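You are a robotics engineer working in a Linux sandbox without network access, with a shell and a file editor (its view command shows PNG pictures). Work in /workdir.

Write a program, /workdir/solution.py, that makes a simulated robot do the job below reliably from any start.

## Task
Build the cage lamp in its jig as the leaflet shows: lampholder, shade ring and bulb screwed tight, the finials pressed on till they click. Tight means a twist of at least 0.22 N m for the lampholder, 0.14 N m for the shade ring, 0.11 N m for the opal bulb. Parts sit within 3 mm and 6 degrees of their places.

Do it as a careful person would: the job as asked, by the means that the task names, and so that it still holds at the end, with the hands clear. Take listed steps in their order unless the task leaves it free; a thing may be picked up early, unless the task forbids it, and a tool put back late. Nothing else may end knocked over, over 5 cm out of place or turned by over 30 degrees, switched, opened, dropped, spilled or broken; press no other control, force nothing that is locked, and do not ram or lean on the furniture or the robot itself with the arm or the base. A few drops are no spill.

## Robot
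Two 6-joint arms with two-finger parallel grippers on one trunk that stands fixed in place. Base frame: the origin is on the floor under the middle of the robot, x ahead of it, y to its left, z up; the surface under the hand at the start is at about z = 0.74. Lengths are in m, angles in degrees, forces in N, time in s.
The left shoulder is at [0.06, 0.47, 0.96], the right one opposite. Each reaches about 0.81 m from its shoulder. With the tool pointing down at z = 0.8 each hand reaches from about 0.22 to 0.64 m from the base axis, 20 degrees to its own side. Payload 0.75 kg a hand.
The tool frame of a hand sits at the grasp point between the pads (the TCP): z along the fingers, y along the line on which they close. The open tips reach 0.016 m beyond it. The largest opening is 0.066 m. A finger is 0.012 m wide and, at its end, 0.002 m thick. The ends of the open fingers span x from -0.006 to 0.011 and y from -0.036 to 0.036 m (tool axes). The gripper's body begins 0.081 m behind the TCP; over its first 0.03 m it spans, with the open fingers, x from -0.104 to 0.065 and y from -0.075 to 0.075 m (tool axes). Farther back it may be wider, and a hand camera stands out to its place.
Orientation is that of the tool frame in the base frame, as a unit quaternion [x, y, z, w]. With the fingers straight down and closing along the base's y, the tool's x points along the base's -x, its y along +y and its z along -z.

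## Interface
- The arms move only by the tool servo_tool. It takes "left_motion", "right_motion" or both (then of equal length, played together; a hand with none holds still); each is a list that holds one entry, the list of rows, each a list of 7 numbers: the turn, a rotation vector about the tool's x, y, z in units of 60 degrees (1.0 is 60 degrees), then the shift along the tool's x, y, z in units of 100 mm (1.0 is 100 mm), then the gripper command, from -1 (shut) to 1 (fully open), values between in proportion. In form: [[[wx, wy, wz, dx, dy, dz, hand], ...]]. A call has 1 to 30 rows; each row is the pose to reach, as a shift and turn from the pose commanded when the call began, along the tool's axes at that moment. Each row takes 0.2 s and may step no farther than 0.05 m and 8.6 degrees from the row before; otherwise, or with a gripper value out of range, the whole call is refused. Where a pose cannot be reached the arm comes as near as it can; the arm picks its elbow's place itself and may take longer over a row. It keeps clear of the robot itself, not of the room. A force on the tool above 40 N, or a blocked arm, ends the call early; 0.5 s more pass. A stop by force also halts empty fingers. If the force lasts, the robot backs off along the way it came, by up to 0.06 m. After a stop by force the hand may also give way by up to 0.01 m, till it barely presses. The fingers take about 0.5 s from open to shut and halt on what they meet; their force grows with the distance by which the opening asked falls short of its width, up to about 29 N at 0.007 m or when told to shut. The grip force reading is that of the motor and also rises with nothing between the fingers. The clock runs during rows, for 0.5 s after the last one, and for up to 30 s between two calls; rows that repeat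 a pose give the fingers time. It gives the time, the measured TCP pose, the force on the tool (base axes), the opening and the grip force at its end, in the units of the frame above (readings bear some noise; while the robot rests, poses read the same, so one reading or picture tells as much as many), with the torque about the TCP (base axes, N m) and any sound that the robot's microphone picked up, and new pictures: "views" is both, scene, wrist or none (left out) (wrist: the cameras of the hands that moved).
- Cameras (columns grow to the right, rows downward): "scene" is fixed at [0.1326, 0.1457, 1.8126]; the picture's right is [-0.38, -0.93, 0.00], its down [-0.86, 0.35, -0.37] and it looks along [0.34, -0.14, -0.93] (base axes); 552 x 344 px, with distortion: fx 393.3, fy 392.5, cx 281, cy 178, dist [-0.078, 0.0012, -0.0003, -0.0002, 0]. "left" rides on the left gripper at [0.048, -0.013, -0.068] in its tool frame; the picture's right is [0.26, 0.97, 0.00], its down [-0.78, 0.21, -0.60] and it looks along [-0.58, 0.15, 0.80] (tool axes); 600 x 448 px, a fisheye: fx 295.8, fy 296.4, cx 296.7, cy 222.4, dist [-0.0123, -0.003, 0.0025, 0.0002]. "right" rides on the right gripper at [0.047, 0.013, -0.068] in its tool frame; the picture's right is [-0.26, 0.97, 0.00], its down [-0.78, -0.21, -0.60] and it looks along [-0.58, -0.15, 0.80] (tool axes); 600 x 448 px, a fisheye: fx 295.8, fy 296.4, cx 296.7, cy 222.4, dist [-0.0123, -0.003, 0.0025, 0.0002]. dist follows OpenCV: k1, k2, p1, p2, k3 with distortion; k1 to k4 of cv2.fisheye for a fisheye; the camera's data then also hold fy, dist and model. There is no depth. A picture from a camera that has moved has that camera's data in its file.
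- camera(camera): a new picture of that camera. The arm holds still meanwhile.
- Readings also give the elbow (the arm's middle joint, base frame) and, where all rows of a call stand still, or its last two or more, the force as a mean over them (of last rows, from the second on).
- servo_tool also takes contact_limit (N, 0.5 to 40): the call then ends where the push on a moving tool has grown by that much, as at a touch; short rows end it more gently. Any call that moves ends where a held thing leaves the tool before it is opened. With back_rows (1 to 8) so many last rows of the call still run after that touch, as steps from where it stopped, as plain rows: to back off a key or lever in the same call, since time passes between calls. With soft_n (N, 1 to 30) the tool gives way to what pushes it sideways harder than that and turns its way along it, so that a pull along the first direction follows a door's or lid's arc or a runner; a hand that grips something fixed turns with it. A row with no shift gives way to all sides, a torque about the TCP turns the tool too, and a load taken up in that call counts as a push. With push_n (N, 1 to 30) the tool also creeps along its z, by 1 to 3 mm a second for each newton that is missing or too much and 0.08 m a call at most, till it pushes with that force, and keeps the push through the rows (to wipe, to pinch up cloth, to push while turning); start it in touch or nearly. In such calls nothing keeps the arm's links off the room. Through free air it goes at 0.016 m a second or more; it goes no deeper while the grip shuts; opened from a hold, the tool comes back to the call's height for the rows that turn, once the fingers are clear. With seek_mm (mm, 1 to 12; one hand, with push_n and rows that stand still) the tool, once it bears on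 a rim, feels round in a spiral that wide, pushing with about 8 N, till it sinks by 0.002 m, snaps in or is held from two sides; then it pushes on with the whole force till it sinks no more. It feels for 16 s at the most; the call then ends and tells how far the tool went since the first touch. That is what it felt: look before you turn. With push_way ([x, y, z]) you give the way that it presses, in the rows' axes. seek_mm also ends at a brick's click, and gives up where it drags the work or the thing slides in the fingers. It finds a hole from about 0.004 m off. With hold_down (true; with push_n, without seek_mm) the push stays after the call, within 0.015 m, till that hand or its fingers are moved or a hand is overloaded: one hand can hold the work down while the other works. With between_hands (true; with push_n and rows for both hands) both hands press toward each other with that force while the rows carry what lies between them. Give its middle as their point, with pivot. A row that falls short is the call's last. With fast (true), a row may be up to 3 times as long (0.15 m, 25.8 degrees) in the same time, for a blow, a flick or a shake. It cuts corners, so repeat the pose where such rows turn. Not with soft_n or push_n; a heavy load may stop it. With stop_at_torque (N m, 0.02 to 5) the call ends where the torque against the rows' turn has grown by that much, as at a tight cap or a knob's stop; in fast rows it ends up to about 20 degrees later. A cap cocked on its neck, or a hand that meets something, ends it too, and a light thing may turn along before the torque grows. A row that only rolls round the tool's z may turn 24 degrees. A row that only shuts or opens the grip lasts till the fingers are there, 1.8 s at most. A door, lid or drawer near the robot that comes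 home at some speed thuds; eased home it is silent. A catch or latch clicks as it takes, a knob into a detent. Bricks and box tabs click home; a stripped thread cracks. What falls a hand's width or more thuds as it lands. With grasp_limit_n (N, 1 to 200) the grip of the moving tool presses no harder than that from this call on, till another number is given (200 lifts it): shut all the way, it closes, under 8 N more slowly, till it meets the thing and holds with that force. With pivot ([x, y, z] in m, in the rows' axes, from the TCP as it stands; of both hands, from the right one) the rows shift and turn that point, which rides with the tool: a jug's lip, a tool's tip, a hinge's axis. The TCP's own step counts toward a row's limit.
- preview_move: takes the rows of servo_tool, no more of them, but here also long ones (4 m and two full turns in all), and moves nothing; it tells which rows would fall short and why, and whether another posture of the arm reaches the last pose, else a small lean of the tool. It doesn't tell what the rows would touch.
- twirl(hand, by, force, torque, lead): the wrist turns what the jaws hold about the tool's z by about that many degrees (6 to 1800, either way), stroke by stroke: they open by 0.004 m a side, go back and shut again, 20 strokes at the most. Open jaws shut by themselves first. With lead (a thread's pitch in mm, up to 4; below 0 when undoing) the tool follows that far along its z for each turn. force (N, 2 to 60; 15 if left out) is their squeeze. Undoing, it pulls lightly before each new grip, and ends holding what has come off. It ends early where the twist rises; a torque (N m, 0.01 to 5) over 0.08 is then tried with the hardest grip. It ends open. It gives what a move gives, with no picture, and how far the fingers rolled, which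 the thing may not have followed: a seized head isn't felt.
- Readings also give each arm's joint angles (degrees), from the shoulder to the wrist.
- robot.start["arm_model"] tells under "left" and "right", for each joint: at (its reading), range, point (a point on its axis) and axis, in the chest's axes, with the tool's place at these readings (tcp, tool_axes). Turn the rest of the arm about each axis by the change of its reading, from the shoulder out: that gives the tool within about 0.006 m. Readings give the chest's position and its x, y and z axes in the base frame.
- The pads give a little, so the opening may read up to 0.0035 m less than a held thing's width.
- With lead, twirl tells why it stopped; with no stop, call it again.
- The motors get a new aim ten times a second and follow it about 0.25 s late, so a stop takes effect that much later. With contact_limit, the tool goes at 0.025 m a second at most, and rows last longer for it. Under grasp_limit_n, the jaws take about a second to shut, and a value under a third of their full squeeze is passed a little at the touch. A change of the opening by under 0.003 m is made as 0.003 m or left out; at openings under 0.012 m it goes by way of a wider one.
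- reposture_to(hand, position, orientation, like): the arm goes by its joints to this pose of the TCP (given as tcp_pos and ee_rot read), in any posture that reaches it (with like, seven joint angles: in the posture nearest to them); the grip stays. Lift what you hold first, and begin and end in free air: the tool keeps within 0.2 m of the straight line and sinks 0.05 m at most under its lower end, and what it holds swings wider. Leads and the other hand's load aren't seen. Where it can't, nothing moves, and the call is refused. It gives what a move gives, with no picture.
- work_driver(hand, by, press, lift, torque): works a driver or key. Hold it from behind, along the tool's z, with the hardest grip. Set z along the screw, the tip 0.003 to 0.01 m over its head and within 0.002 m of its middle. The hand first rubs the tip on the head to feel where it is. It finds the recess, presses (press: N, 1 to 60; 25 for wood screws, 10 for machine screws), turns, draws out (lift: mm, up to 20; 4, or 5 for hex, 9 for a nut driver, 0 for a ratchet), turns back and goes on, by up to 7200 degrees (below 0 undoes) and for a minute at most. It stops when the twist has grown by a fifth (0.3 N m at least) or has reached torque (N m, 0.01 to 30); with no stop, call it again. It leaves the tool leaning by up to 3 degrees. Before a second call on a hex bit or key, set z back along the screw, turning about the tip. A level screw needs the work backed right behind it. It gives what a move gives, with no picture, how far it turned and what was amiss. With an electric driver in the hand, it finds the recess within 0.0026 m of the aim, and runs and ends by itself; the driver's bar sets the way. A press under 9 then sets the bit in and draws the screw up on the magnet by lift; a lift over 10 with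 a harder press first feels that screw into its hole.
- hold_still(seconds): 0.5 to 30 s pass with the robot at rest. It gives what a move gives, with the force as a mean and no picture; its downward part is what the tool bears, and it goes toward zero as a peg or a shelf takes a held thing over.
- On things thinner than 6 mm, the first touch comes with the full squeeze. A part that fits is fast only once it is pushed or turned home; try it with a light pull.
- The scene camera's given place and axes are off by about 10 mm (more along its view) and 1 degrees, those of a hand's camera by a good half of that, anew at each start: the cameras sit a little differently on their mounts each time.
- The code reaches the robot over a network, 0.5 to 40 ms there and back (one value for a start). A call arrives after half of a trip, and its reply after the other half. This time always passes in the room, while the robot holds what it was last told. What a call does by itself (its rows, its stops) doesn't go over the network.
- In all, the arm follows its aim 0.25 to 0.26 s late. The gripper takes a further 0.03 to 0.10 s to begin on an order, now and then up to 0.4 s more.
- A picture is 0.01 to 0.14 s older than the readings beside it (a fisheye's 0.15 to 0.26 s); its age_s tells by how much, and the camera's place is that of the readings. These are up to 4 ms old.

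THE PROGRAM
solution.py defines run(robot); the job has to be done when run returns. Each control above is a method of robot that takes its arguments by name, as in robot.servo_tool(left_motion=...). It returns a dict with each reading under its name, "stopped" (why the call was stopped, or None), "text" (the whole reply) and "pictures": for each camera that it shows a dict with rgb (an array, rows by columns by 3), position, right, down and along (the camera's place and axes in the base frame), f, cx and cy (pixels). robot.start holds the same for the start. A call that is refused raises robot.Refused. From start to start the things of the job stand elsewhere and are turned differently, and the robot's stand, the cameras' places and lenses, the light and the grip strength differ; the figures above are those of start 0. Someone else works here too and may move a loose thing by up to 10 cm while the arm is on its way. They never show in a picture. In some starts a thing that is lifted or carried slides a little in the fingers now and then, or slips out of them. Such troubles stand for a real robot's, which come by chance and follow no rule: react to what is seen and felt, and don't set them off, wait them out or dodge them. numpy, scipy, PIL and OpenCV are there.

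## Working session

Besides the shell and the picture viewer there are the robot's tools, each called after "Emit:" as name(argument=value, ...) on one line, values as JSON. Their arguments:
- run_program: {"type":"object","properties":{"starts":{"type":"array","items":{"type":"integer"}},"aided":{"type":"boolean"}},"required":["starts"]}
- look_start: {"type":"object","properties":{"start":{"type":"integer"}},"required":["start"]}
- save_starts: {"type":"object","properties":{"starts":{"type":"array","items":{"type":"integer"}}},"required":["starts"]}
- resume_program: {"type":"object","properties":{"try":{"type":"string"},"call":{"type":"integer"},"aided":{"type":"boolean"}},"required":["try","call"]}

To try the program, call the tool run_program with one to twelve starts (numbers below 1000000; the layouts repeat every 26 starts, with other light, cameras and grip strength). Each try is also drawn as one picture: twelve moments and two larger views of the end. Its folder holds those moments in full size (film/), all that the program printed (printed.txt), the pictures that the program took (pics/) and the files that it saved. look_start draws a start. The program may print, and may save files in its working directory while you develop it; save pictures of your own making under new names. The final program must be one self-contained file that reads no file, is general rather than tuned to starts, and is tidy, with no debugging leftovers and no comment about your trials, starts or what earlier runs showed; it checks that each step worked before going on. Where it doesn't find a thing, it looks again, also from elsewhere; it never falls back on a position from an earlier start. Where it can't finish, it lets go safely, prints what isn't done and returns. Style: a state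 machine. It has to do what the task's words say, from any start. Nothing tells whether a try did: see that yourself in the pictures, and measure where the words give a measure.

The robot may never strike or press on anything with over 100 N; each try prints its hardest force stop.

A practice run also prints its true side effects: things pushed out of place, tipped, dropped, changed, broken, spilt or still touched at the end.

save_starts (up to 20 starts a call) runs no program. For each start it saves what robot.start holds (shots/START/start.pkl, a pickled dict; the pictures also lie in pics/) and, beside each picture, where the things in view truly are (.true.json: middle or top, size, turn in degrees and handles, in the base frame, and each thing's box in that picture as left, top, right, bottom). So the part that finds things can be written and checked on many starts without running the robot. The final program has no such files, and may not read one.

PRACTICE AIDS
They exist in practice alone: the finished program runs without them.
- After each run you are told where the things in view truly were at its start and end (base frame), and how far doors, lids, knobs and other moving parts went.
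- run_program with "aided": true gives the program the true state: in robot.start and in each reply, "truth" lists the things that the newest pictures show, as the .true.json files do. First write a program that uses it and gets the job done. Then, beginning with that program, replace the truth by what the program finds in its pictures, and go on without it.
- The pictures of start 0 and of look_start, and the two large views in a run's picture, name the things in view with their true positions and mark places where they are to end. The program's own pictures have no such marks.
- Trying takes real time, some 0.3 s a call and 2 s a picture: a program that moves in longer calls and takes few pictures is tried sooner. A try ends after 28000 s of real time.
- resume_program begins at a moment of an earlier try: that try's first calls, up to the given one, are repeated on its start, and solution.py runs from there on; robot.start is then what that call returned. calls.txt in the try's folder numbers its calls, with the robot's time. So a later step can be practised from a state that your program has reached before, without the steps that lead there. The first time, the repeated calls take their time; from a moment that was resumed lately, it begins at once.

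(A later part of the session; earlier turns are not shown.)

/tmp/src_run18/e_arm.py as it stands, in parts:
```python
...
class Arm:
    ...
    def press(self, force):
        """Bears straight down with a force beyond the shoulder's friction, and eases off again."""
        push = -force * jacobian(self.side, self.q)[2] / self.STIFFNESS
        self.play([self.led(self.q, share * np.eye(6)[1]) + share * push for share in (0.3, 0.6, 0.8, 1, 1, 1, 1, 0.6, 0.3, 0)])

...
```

```bash
cd /workdir; cp -r src src_ctx9; for f in v/mock/*.txt; do grep -v "^The lamp\|routes" $f | cut -c1-420; done
```

```text
1 [0.51 0.05] cpu 84 sim 780 calls 299 pics 100  cord:r1.2(40>40) coll:l0.8(24>24) hub:l2.1(30>30) lamp:r1.9(40>40) slee:l0.9(24>24) shad:r2.8(40>40) bulb:r2.0(27>52) rib:l3.0(46>47) rib:l3.4(45>48) rib:l2.2(55>56) rib:l3.2(37>47)+r0.0(42>40) rib:l2.6(52>51) [fetch 15s] [bring 11s] rib:l2.9(37>44)+r0.0(42>40) hoop:r3.5(39>40) fini:l3.6(44>44) [choose 5s] fini:l2.7(40>40) [choose 4s] fini:l1.4(36>36) fini:l1.1(24>24) 
10 [ 0.37 -0.1 ] cpu 93 sim 816 calls 314 pics 104  [tidy 5s] cord:r0.0(12>12) coll:r0.7(12>12) hub:r0.0(12>12) lamp:r0.0(0>0) [choose 5s] slee:r0.6(0>0) shad:r0.1(0>0) bulb:r3.6(21>95) [bring 4s] rib:l3.0(63>31)+r0.0(27>30) rib:l2.6(41>33)+r0.0(2>0) [fetch 4s] rib:l1.1(45>44) rib:l2.5(41>25)+r0.0(2>0) rib:l2.6(26>24) [fetch 6s] rib:l2.5(33>32)+r0.0(14>12) hoop:r0.1(0>0) fini:r0.6(12>12) [choose 5s] fini:r0.8(12>12) 
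11 [ 0.42 -0.1 ] cpu 87 sim 880 calls 329 pics 107  fini:r1.9(0>0)* [tidy 5s] cord:r0.3(12>12) coll:r0.7(24>24) hub:r0.0(0>0) lamp:r0.0(0>0) slee:r0.6(0>0) shad:r0.1(0>0) bulb:r1.0(37>44) rib:l3.0(62>21)+r0.0(27>30) rib:l3.0(53>50)+r0.0(42>41) rib:l1.0(42>41) rib:l2.7(41>47)+r0.0(32>30) rib:l3.0(33>25)+r0.0(14>12) rib:l2.9(53>43)+r0.0(26>24) hoop:r0.1(0>0) [bring 9s] fini:r0.5(12>12) fini:r1.5(12>12) fini:r1.6(24>24)
12 [ 0.42 -0.05] cpu 92 sim 929 calls 341 pics 107  coll:r1.4(30>30)* fini:l0.5(12>12)* fini:r1.1(30>30)* cord:r0.4(23>24) coll:r0.3(12>12) hub:r0.1(12>12) lamp:r0.0(12>12) slee:r0.8(44>44) shad:r0.2(12>12) bulb:r2.1(16>72) rib:l3.0(62>52)+r0.0(33>36) rib:l2.9(45>53)+r0.0(48>47) rib:l1.0(42>41) [fetch 10s] rib:l2.6(41>16)+r0.0(2>0) rib:l2.9(14>12) rib:l2.6(33>40)+r0.0(26>24) hoop:r0.2(0>0) fini:r0.8(30>30) fini:r1.2(
13 [ 0.47 -0.1 ] cpu 72 sim 905 calls 336 pics 107  fini:l1.9(30>30)* [tidy 6s] fini:r1.9(24>24)* cord:r0.3(11>12) coll:r0.2(0>0) hub:r0.0(12>12) lamp:r0.0(12>12) slee:r1.0(36>36) shad:r0.3(12>12) bulb:r0.9(30>48) rib:l3.0(55>56) rib:l2.9(45>43)+r0.0(48>47) rib:l0.8(42>41) rib:l2.5(41>16)+r0.0(2>0) rib:l2.8(41>31)+r0.0(32>30) rib:l2.7(33>30)+r0.0(26>24) hoop:r0.2(12>12) fini:r0.6(24>24) fini:r0.5(12>12) fini:r0.6(24>
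16 [ 0.42 -0.05] cpu 77 sim 878 calls 325 pics 105  fini:l0.4(0>0)* [tidy 5s] cord:r0.3(10>12) coll:r0.3(0>0) hub:r0.1(12>12) lamp:r2.9(18>72) [choose 6s] slee:l0.9(30>30) shad:r0.2(12>12) bulb:r3.5(16>72) rib:l3.0(55>48)+r0.0(37>40) rib:l2.9(53>44)+r0.0(42>41) rib:l1.1(42>41) [fetch 9s] rib:l2.6(41>35)+r0.0(32>30) rib:l2.5(14>12) rib:l2.7(33>25)+r0.0(26>24) hoop:r0.1(0>0) fini:r1.8(24>24) fini:r2.2(0>0) fini:l1.0(36
19 [ 0.52 -0.  ] cpu 85 sim 917 calls 344 pics 107  [tidy 7s] cord:r3.0(24>24) coll:r0.6(30>30) hub:r0.9(30>30) lamp:r1.2(36>36) slee:l1.0(36>36) shad:r2.2(36>36) bulb:r1.6(44>44) rib:l2.8(52>53) rib:l3.2(37>50)+r0.0(55>54) rib:l2.4(58>59) rib:l2.8(41>41)+r0.0(32>30) rib:l3.0(57>49)+r0.0(42>41) rib:l2.8(41>58)+r0.0(38>36) hoop:r3.2(30>30) [bring 5s] fini:l0.8(24>24) fini:l2.9(0>0)* [choose 4s] fini:r0.9(30>30) fini:l
2 [ 0.42 -0.1 ] cpu 93 sim 913 calls 343 pics 108  slee:r0.0(12>12)* [tidy 5s] fini:r0.5(12>12)* fini:r0.7(24>24)* cord:r0.3(11>12) coll:r0.5(12>12) hub:r0.0(0>0) lamp:r0.0(0>0) slee:r0.6(0>0) shad:r0.1(0>0) bulb:r0.6(39>40) rib:l2.9(52>53) rib:l2.9(45>35)+r0.0(48>47) rib:l1.0(42>41) rib:l2.6(41>38)+r0.0(32>30) rib:l2.8(41>14)+r0.0(2>0) [fetch 5s] rib:l2.8(33>37)+r0.0(14>12) hoop:r2.0(12>12) fini:r0.6(24>24) fini:r0.
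20 [ 0.42 -0.05] cpu 84 sim 878 calls 324 pics 105  fini:l0.9(12>12)* [tidy 4s] cord:r0.3(11>12) coll:r0.9(24>24) hub:r0.0(12>12) lamp:r0.0(12>12) slee:r0.8(44>44) shad:r0.2(12>12) bulb:r0.5(39>40) rib:l3.0(63>40)+r0.0(33>36) [bring 5s] rib:l3.0(45>44)+r0.0(48>47) rib:l1.1(42>41) [fetch 13s] rib:l2.7(41>47)+r0.0(2>0) rib:l2.8(14>12) rib:l2.8(33>17)+r0.0(14>12) hoop:r0.6(6>0) fini:r0.7(24>24) fini:r1.0(40>40) fini:l1.
22 [ 0.47 -0.1 ] cpu 57 sim 871 calls 329 pics 108  fini:r2.9(36>36)* cord:r0.6(39>40) coll:r0.4(24>24) hub:r0.0(12>12) lamp:r0.0(12>12) slee:r0.7(12>12) shad:r0.2(12>12) bulb:r1.8(19>60) rib:l3.1(55>50)+r0.0(37>40) rib:l2.9(45>48)+r0.0(48>47) rib:l0.8(42>41) rib:l2.5(41>35)+r0.0(14>12) rib:l3.0(45>43)+r0.0(32>30) rib:l2.8(37>21)+r0.0(2>0) hoop:r0.7(6>0) fini:r0.8(24>24) fini:r0.5(12>12) fini:r0.7(12>12) fini:r1.7(40
23 [ 0.47 -0.1 ] cpu 70 sim 868 calls 333 pics 108  fini:r1.2(24>24)* [tidy 4s] cord:r0.1(0>0) coll:r0.4(12>12) hub:r0.1(12>12) lamp:r2.1(18>72) slee:r1.0(24>24) shad:r0.3(12>12) bulb:r4.5(20>72) rib:l3.0(55>38)+r0.0(37>40) rib:l2.9(45>32)+r0.0(48>47) rib:l0.8(42>41) rib:l2.5(41>9)+r0.0(2>0) rib:l2.7(41>44)+r0.0(32>30) rib:l2.7(33>33)+r0.0(26>24) hoop:r0.3(6>12) fini:r0.6(24>24) fini:r0.5(12>12) fini:r0.6(12>12) fini
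3 [ 0.43 -0.1 ] cpu 113 sim 857 calls 322 pics 107  fini:r0.4(0>0)* [tidy 5s] cord:r0.4(29>30) coll:r0.5(24>24) hub:r0.0(0>0) lamp:r0.0(0>0) [choose 6s] slee:r0.6(12>12) shad:r0.2(0>0) bulb:r2.1(31>48) rib:l3.0(62>56)+r0.0(27>30) rib:l2.9(53>43)+r0.0(42>41) rib:l0.9(42>41) [fetch 5s] rib:l2.5(41>24)+r0.0(2>0) rib:l2.8(41>29)+r0.0(26>24) rib:l2.7(33>35)+r0.0(26>24) hoop:r0.1(0>0) fini:r0.7(24>24) [fetch 5s] [bring 8s]
4 [ 0.52 -0.1 ] cpu 68 sim 860 calls 328 pics 107  [tidy 5s] cord:r0.7(23>24) coll:r1.1(12>12) hub:r0.2(12>12) lamp:r0.1(24>24) slee:r0.8(24>24) shad:r0.8(24>24) bulb:r3.2(22>72) rib:l3.8(73>45)+r0.0(37>40) rib:l2.9(45>43)+r0.0(48>47) rib:l1.9(62>62) rib:l2.5(45>46)+r0.0(26>24) rib:l3.0(41>38)+r0.0(32>30) rib:l2.7(41>32)+r0.0(26>24) hoop:r0.5(12>12) fini:r1.0(36>36) fini:r0.9(12>12) fini:l1.6(40>40) fini:r2.4(44>44) 
5 [0.42 0.01] cpu 82 sim 911 calls 334 pics 102  fini:r4.1(40>40)* fini:r1.5(24>24)* cord:r0.9(29>30) coll:l0.6(12>12) hub:l0.1(12>12) lamp:r0.3(24>24) slee:r0.9(36>36) shad:r0.7(24>24) bulb:r0.7(35>44) rib:l3.7(62>38)+r0.0(41>44) rib:l2.2(37>40) rib:l1.3(45>44) [bring 5s] rib:l2.7(41>44) rib:l1.0(45>44) [bring 6s] rib:l3.0(57>48)+r0.0(32>30) hoop:r1.4(11>12) fini:l0.7(24>24) fini:r1.4(30>30) fini:l1.4(40>40) fini:l0
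6 [ 0.48 -0.14] cpu 64 sim 884 calls 335 pics 109  fini:r1.3(24>24)* fini:r0.6(12>12)* cord:r0.4(23>24) coll:r0.4(24>24) hub:r4.7(56>56) lamp:r0.0(12>12) [choose 4s] slee:r0.6(0>0) shad:r0.2(0>0) bulb:r3.0(6>72) rib:l3.0(55>48)+r0.0(37>40) rib:l2.7(53>57)+r0.0(42>41) rib:l1.1(45>44) rib:l2.5(45>32)+r0.0(14>12) rib:l2.6(41>20)+r0.0(14>12) rib:l2.6(41>38)+r0.0(26>24) hoop:r0.1(0>0) fini:r0.6(24>24) fini:r0.5(12>12) fin
7 [ 0.52 -0.15] cpu 67 sim 876 calls 332 pics 108  fini:r1.7(24>24)* cord:r0.5(29>30) coll:r0.4(12>12) hub:r1.3(40>40) lamp:r0.0(12>12) slee:r0.8(12>12) shad:r0.4(12>12) bulb:r3.0(7>84) rib:l3.4(62>46)+r0.0(37>40) rib:l2.7(57>44)+r0.0(42>41) rib:l2.3(62>62) [bring 4s] rib:l2.4(45>48)+r0.0(14>12) rib:l2.5(45>37)+r0.0(26>24) rib:l2.4(41>44)+r0.0(26>24) hoop:r0.7(17>12) fini:r0.7(30>30) fini:r0.5(12>12) fini:r1.0(30>30)
8 SETBACK in bring no path was found for the left arm
8 [0.42 0.04] cpu 56 sim 506 calls 190 pics 59  fini:r0.4(0>0)* [tidy 6s] cord:r1.2(24>24) coll:l1.4(12>12) hub:l0.7(30>30) lamp:r0.9(30>30) slee:r0.7(30>30) shad:r1.3(30>30) bulb:r1.5(34>48) rib:l3.0(49>52) rib:l1.8(37>40) rib:l1.4(45>44) rib:l2.0(37>40) rib:l0.9(45>44)
```

View /workdir/runs/018_start46/film.png

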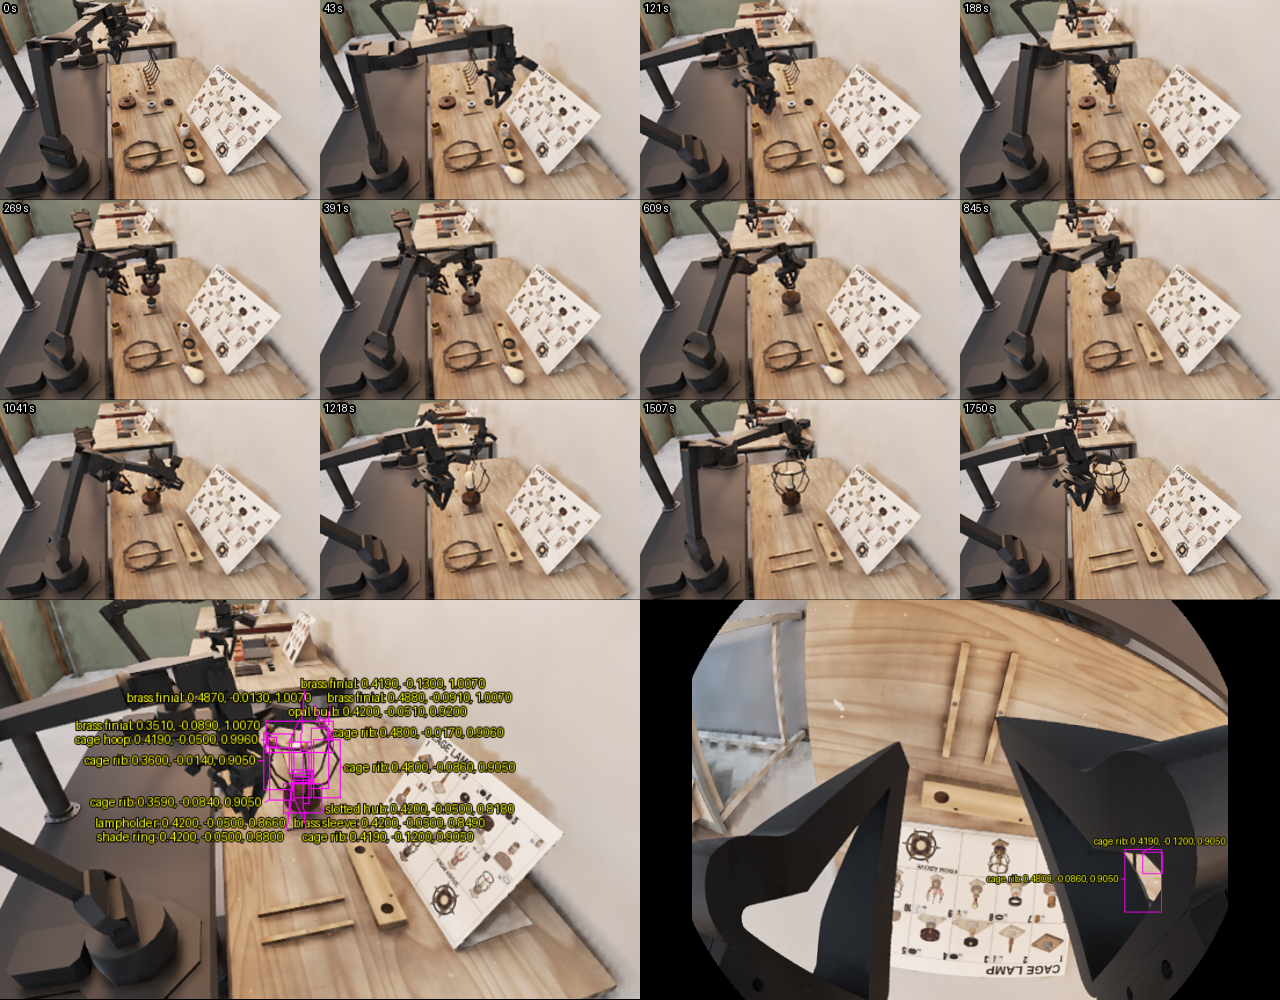

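```bash
cd /workdir; cat > lg.sh <<'E'
#!/bin/bash
# lg.sh RUN from to  (call numbers) compact log
awk -v a=$2 -v b=$3 '/^  [0-9]+ /{n=$1} n>=a && n<=b' runs/$1/log.txt | grep -v " camera " | sed -E 's/ [0-9.]+s servo//; s/ *stops so far.*//; s/, cpu.*//; s/hardest press.*//; s/ \| cord grip [0-9.\/]+//; s/grasp_limit_n=200//; s/the commanded pose is now.*//' | cut -c1-${4:-200}
E
chmod +x lg.sh; for r in 35 47 46 40; do echo == $r; awk '/^  [0-9]+ /{n=$1} /SETBACK/{print n, substr($0,11,70)} /PLAN/{print n,$0}' runs/018_start$r/log.txt | sed 's/  PLAN//; s/cost //g; s/lean //g; s/right/r/g; s/left/l/g' | tr '\n' ';'; echo; done; ./lg.sh 018_start47 100 290 | grep -B14 -A14 "SETBACK the right arm st"
```

```text
== 35
36  collar r 3.1 40>40;38 the collar is not where it was;43  cord grip r 0.3 12>12;62  collar r 1.7 30>30;81  hub r 0.0 12>11;101  lampholder r 1.3 36>56;160 the r arm stopped in row 17 (r hand): the torque grew by the a;178  sleeve r 0.8 12>11;205  shade ring r 0.5 12>11;257 the r arm stopped in row 21 (r hand): the torque grew by the a;262  bulb r 4.4 24>95;311 the r arm stopped in row 4 (r hand): the torque grew by the am;322  rib l 3.2 59>40 + rib r 0.0 37>39;357  rib l 2.8 53>49 + rib r 0.0 42>40;392  rib l 2.0 62>61;438  rib l 2.6 45>40 + rib r 0.0 26>23;472  rib l 2.6 41>41 + rib r 0.0 26>24;511  rib l 2.8 53>32 + rib r 0.0 2>0;548 the rib did not go in;575 the rib did not go in;575 REPLAN rib (call 575, 1351s, cpu 92) wall 05:54:57;598  hoop r 0.2 12>11;618  finial r 0.9 24>24;638  finial r 0.8 30>29;661  finial r 1.5 40>39;679  finial r 1.7 40>39;717 the finial did not click;742 the finial did not click;743 REPLAN finial (call 743, 1656s, cpu 121) wall 06:05:29;760  finial l 3.4 12>12;769  finial r 1.2 30>28;788  finial l 3.8 0>0;799  finial r 1.7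 40>38;
== 47
36  cord grip r 2.3 36>36;58  collar r 0.7 30>30;76  hub r 2.8 52>52;85 the r arm stopped in row 6 (r hand): the force on the tool pas;103  lampholder r 1.3 36>36;190 the r arm stopped in row 5 (r hand): the torque grew by the am;253 the r arm stopped in row 3 (r hand): the torque grew by the am;444 the r arm stopped in row 3 (r hand): the torque grew by the am;467 the r arm cannot reach a pose;476 the l arm stopped in row 3 (l hand): the torque grew by the amou;509  sleeve l 0.9 40>40;535  shade ring r 2.2 40>39;605 the r arm stopped in row 13 (r hand): the torque grew by the a;610  bulb r 4.7 16>84;675 the r arm stopped in row 13 (r hand): the torque grew by the a;681  rib l 2.7 49>50;717 the rib did not go in;742  rib l 3.3 37>50 + rib r 0.0 55>55;776  rib l 2.3 58>58;811 the rib did not go in;835 the rib did not go in;835 REPLAN rib (call 835, 1486s, cpu 84) wall 06:00:59;861 the rib did not go in;861 REPLAN rib (call 861, 1527s, cpu 86) wall 06:02:23;888 the rib did not go in;888 REPLAN rib (call 888, 1568s, cpu 89) wall 06:03:42;913 the rib did not go in;913 REPLAN rib (call 913, 1608s, cpu 92) wall 06:05:09;931  rib l 2.9 41>24 + rib r 0.0 32>29;965  rib l 2.9 53>55 + rib r 0.0 42>41;997  rib l 2.8 41>49 + rib r 0.0 38>36;1033  hoop r 1.8 35>35;1070 the hoop did not go in;1093  finial l 1.0 24>25;1119  finial r 1.1 30>30;1137  finial r 1.2 40>41;1158 no way was found to carry the finial;1158 no way was found to carry the finial;1158 no way was found to carry the finial;1158 no way was found to carry the finial;1158 no way was found to carry the finial;1158 no way was found to carry the finial;1158 no way was found to carry the finial;1158 no way was found to carry the finial;
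== 46
36  finial l 0.9 12>12;45  cord grip r 0.3 12>12;63  collar r 0.9 24>24;84  hub r 0.0 12>11;92 the r arm lost the hub;99  hub r 0.1 12>11;118  lampholder r 0.0 12>11;170 the r arm stopped in row 5 (r hand): the torque grew by the am;182  sleeve r 0.8 36>36;217  shade ring r 0.2 12>11;266 the r arm stopped in row 19 (r hand): the torque grew by the a;273  bulb r 0.5 39>39;325 the r arm stopped in row 3 (r hand): the torque grew by the am;339  rib l 3.1 62>42 + rib r 0.0 33>35;378  rib l 3.0 45>41 + rib r 0.0 48>47;414  rib l 1.1 42>40;444  rib l 2.6 41>12 + rib r 0.0 2>0;479  rib l 2.7 14>11;517  rib l 2.8 33>28 + rib r 0.0 14>12;556  hoop r 0.4 6>0;588 the hoop did not go in;613  finial r 0.7 30>29;631  finial r 1.1 40>40;650  finial l 1.6 40>39;674  finial l 1.1 30>30;691  finial l 1.2 30>30;731  finial r 3.0 40>39;
== 40
36  cord grip r 1.0 23>24;56  collar l 0.4 24>24;74  hub r 0.8 24>23;76 the hub is not where it was;81  hub r 0.7 24>23;103  lampholder r 0.6 30>30;184 the r arm stopped in row 4 (r hand): the torque grew by the am;213  sleeve l 0.8 36>36;232  shade ring r 1.2 30>30;292 the r arm stopped in row 15 (r hand): the torque grew by the a;297  bulb r 1.1 14>71;318 the r arm fell short of a pose;321 the r arm fell short of a pose;363 the l arm stopped in row 11 (l hand): the torque grew by the amo;368  rib l 3.5 51>53;396  rib l 3.0 45>58 + rib r 0.0 48>47;429  rib l 1.2 42>40;452  rib l 2.8 41>42 + rib r 0.0 32>29;498  rib l 1.6 45>44;525  rib l 3.0 41>45 + rib r 0.0 38>36;574  hoop r 0.9 23>24;610  finial l 3.4 44>43;635 the l arm stopped in row 8 (l hand): the force on the tool passe;638 the l arm stopped in row 5 (l hand): the force on the tool passe;641 the l arm stopped in row 6 (l hand): the force on the tool passe;641 the finial did not click;646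 the l arm cannot reach a pose;646 REPLAN finial (call 643, 1454s, cpu 127) wall 05:58:03;656  finial r 1.4 36>35;683  finial l 2.8 0>0;693  finial r 0.8 24>23;714  finial l 1.4 30>30;752  finial l 1.0 30>30;769  finial l 1.1 30>31;788  finial l 3.1 36>36;
TIGHTEN lampholder (call 179, 428s
  180 r1   hold[1.5 0.2 4.7][-26.6 -0.3 -36.6] w36.9 F[1 0 3] T[0.11 0.04 0.04]
  181 r13 stop_at_torque=0.08  hold[3.7 -1.5 3.6][26.6 -0.5 36.2] w36.7 F[-8 -12 4] T[0.21 0.07 0.13]
  182 r1   hold[3.7 -1.4 3.6][26.7 -0.5 36.3] w55.7 F[-0 -0 1] T[0.09 0.01 0.07]
  183 r13  hold[3.7 -0.8 3.2][-26.3 -0.2 -36.5] w55.7 F[-14 -11 1] T[0.02 -0.22 -0.12]
TIGHTEN lampholder (call 183, 439s
  184 r1   hold[3.4 -0.8 3.3][-26.6 -0.1 -36.7] w36.9 F[-13 -10 0] T[0.17 -0.31 -0.14]
  185 r13 stop_at_torque=0.08  hold[3.4 0.1 3.6][26.8 -0.1 36.3] w36.9 F[-6 -9 4] T[0.24 0.00 0.18]
  186 r1   hold[3.4 0.1 3.6][26.8 -0.1 36.2] w55.8 F[-1 -1 -1] T[0.11 0.04 0.02]
  187 r13  hold[3.8 -0.8 4.7][-26.4 -0.0 -36.3] w55.8 F[-14 -10 0] T[-0.03 -0.19 -0.06]
TIGHTEN lampholder (call 187, 451s
  188 r1   hold[3.9 -0.5 4.6][-26.5 -0.1 -36.4] w36.9 F[-4 -5 2] T[-0.18 0.12 0.06]
  189 r13 stop_at_torque=0.08  hold[5.1 0.0 3.7][-10.6 0.3 -15.4] w36.9 F[-11 -9 0] T[0.17 -0.33 -0.08] stopped in row 5 (right hand): the torque grew by the amount asked; 
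  190 454.7s repos r  hold[5.1 -0.1 3.7][-10.6 0.3 -15.4] w36.7 F[-1 -1 -0] T[0.12 -0.21 -0.06]
  SETBACK the right arm stopped in row 5 (right hand): the torque grew by the amount asked; 
  191 r1  hold[4.5 -0.0 4.2][-7.6 0.1 -10.9] w36.7 F[14 12 0] T[0.00 0.43 0.40]
  192 r1  hold[4.5 0.2 4.2][-4.9 0.4 -8.1] w36.9 F[8 6 -0] T[0.05 0.43 0.43]
  193 r1  hold[4.8 0.3 4.3][-3.0 -0.1 -5.3] w36.9 F[14 11 -0] T[-0.01 0.35 0.53]
  194 r1  hold[4.9 0.5 4.0][-1.0 0.1 -3.2] w36.7 F[-2 -4 4] T[0.41 0.01 0.50]
  195 r1  hold[5.0 0.3 3.7][0.4 -0.0 -1.5] w36.9 F[-2 -5 4] T[0.39 0.13 0.61]
  196 r1  hold[4.9 0.3 3.9][1.4 -0.2 -0.5] w36.9 F[-6 -10 5] T[0.36 0.07 0.65]
  197 r1  hold[4.7 0.4 4.0][2.3 0.2 0.6] w36.9 F[-6 -9 2] T[0.32 -0.07 0.69]
  198 r1  hold[4.5 0.6 4.4][3.4 0.3 1.6] w36.9 F[1 -1 6] T[-0.06 0.29 0.59]
  199 r1  hold[4.4 0.3 4.5][4.4 0.1 3.1] w36.9 F[-6 -9 4] T[0.26 -0.08 0.69]
  200 r1  hold[4.1 0.1 4.7][5.1 0.1 4.2] w36.9 F[-5 -8 3] T[0.23 -0.07 0.69]
  201 r1  hold[3.9 -0.1 5.0][6.2 0.1 5.6] w37.1 F[-5 -8 4] T[0.29 -0.08 0.70]
  202 r1  hold[3.6 -0.2 5.2][7.1 0.0 6.8] w37.1 F[-5 -10 4] T[0.14 -0.18 0.59]
  203 r1  hold[3.1 -0.3 5.3][8.4 -0.2 8.6] w37.1 F[-4 -7 4] T[0.32 -0.06 0.65]
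  204 r1  hold[3.0 -0.6 5.3][9.1 -0.0 9.5] w37.1 F[-3 -6 2] T[0.24 -0.15 0.69]
--
  241 r1  hold[0.9 -3.2 5.2][11.7 -0.3 15.4] w34.4 F[0 -3 1] T[0.32 -0.02 0.37]
  242 r1  hold[1.2 -3.2 5.2][14.3 -0.3 18.4] w34.8 F[-2 -6 1] T[0.37 -0.09 0.43]
  243 r1  hold[1.1 -3.4 5.0][16.4 -0.4 21.0] w35.1 F[-1 -6 2] T[0.27 -0.07 0.48]
  244 r1  hold[1.1 -3.8 5.1][18.0 -0.2 23.3] w35.3 F[-2 -8 1] T[0.30 -0.11 0.51]
  245 r1  hold[0.7 -5.2 5.5][20.1 -0.6 26.7] w34.7 F[-2 -6 2] T[0.31 -0.12 0.37]
  246 r1  hold[0.4 -6.9 5.5][22.1 -0.6 30.4] w33.8 F[-2 -7 2] T[0.19 -0.10 0.25]
  247 r1  hold[0.9 -8.2 5.5][25.5 -0.6 34.2] w33.7 F[-0 -7 1] T[0.16 -0.08 0.36]
  248 r1  hold[1.1 -9.2 5.7][28.0 -0.3 38.7] w33.5 F[-2 -8 2] T[0.15 -0.01 0.23]
  249 r1   hold[13.6 4.8 12.4][28.1 1.4 38.7] w56.5 F[4 7 1] T[-0.26 0.13 -0.12]
  250 r13  hold[4.5 -0.8 5.1][-26.4 -0.0 -36.5] w56.5 F[-14 -11 0] T[0.01 -0.24 -0.09]
TIGHTEN lampholder (call 250, 506s
  251 r1   hold[4.4 -0.3 4.8][-26.5 0.0 -36.8] w37.3 F[-14 -10 1] T[0.24 -0.19 -0.11]
  252 r13 stop_at_torque=0.08  hold[4.5 0.1 4.8][-24.2 0.0 -34.0] w37.3 F[-13 -7 -2] T[-0.04 -0.39 -0.41] stopped in row 3 (right hand): the torque grew by the amount asked; 
  253 509.4s repos r  hold[4.4 0.0 4.9][-24.3 0.0 -33.8] w37.2 F[-6 -3 -1] T[0.07 0.12 -0.04]
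  SETBACK the right arm stopped in row 3 (right hand): the torque grew by the amount asked; 
  254 r1  hold[4.4 1.2 5.2][-21.3 0.1 -31.0] w37.3 F[17 13 1] T[-0.05 0.42 0.53]
  255 r1  hold[4.6 0.8 5.1][-19.7 0.1 -29.0] w37.2 F[17 14 -0] T[-0.02 0.35 0.54]
  256 r1  hold[3.9 0.9 5.1][-18.0 0.0 -26.8] w37.0 F[17 15 -1] T[-0.01 0.21 0.44]
  257 r1  hold[3.6 1.5 5.6][-16.0 -0.5 -24.1] w36.7 F[16 14 -1] T[-0.01 0.24 0.49]
  258 r1  hold[3.6 1.7 5.6][-14.5 -0.5 -22.3] w36.5 F[18 15 -2] T[-0.02 0.25 0.58]
  259 r1  hold[3.5 2.1 5.5][-13.2 -0.2 -20.9] w36.5 F[19 16 -2] T[-0.04 0.22 0.62]
  260 r1  hold[3.1 2.0 5.6][-12.2 -0.2 -19.7] w36.5 F[17 15 -0] T[0.00 0.18 0.66]
  261 r1  hold[2.8 2.2 5.7][-11.2 -0.3 -18.5] w36.5 F[18 16 -1] T[-0.03 0.23 0.66]
  262 r1  hold[2.9 2.3 5.7][-10.2 -0.4 -17.4] w36.3 F[20 15 -3] T[-0.01 0.14 0.64]
  263 r1  hold[2.6 2.2 5.7][-9.7 -0.3 -16.1] w36.2 F[19 17 -2] T[-0.06 0.03 0.44]
  264 r1  hold[1.9 1.9 5.4][-7.4 -0.8 -11.6] w34.8 F[20 19 -3] T[0.04 0.18 0.35]
  265 r1  hold[1.5 1.5 5.6][-5.1 -0.6 -8.7] w34.4 F[12 10 -6] T[0.26 0.03 0.45]
  266 r1  hold[1.3 1.0 5.9][-2.9 -0.5 -5.9] w34.7 F[20 17 -4] T[0.23 -0.11 0.38]
  267 r1  hold[2.1 0.5 5.1][-0.5 -0.3 -2.8] w35.3 F[18 18 -3] T[0.22 -0.10 0.49]
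```

```bash
cd /workdir; ls; wc -l src/*.py; cat mk.sh mkdev.sh lg.sh
```

```text
__pycache__
ba.py
ba2.py
cal0.pkl
cfg.json
crop.py
dev.py
exp
free.pkl
geo.py
ins.py
kfit.py
lg.sh
m.pkl
mk.sh
mkdev.sh
mock.py
mont.py
pics
probe.pkl
rep.py
runs
shapes_try.py
shots
showfit.py
solution.py
src
src_ctx6
src_ctx8
src_ctx9
start0
sub.py
t.py
tab.py
tt.py
tune.py
v
x.pkl
x0.pkl
   163 src/a_head.py
   227 src/b_views.py
   167 src/c_shapes.py
   182 src/d_vision.py
   214 src/e_arm.py
   173 src/f_plan.py
    92 src/g_parts.py
   107 src/h_find.py
   335 src/i_carry.py
   249 src/j_cell.py
   305 src/k_job.py
  2214 total
#!/bin/bash
# mk.sh files... -> solution.py
cd /workdir; python - "$@" <<'P'
import sys
open('solution.py','w').write('\n\n'.join(open(f).read().rstrip('\n')+'\n' for f in sys.argv[1:]))
P
#!/bin/bash
# mkdev.sh 'cfg json' [extra files] -> solution.py with the recorder
cd /workdir; echo "${1:-{\}}" > cfg.json; shift; ./mk.sh src/[a-y]_*.py "$@" exp/rec.py; python -m py_compile solution.py
#!/bin/bash
# lg.sh RUN from to  (call numbers) compact log
awk -v a=$2 -v b=$3 '/^  [0-9]+ /{n=$1} n>=a && n<=b' runs/$1/log.txt | grep -v " camera " | sed -E 's/ [0-9.]+s servo//; s/ *stops so far.*//; s/, cpu.*//; s/hardest press.*//; s/ \| cord grip [0-9.\/]+//; s/grasp_limit_n=200//; s/the commanded pose is now.*//' | cut -c1-${4:-200}
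```

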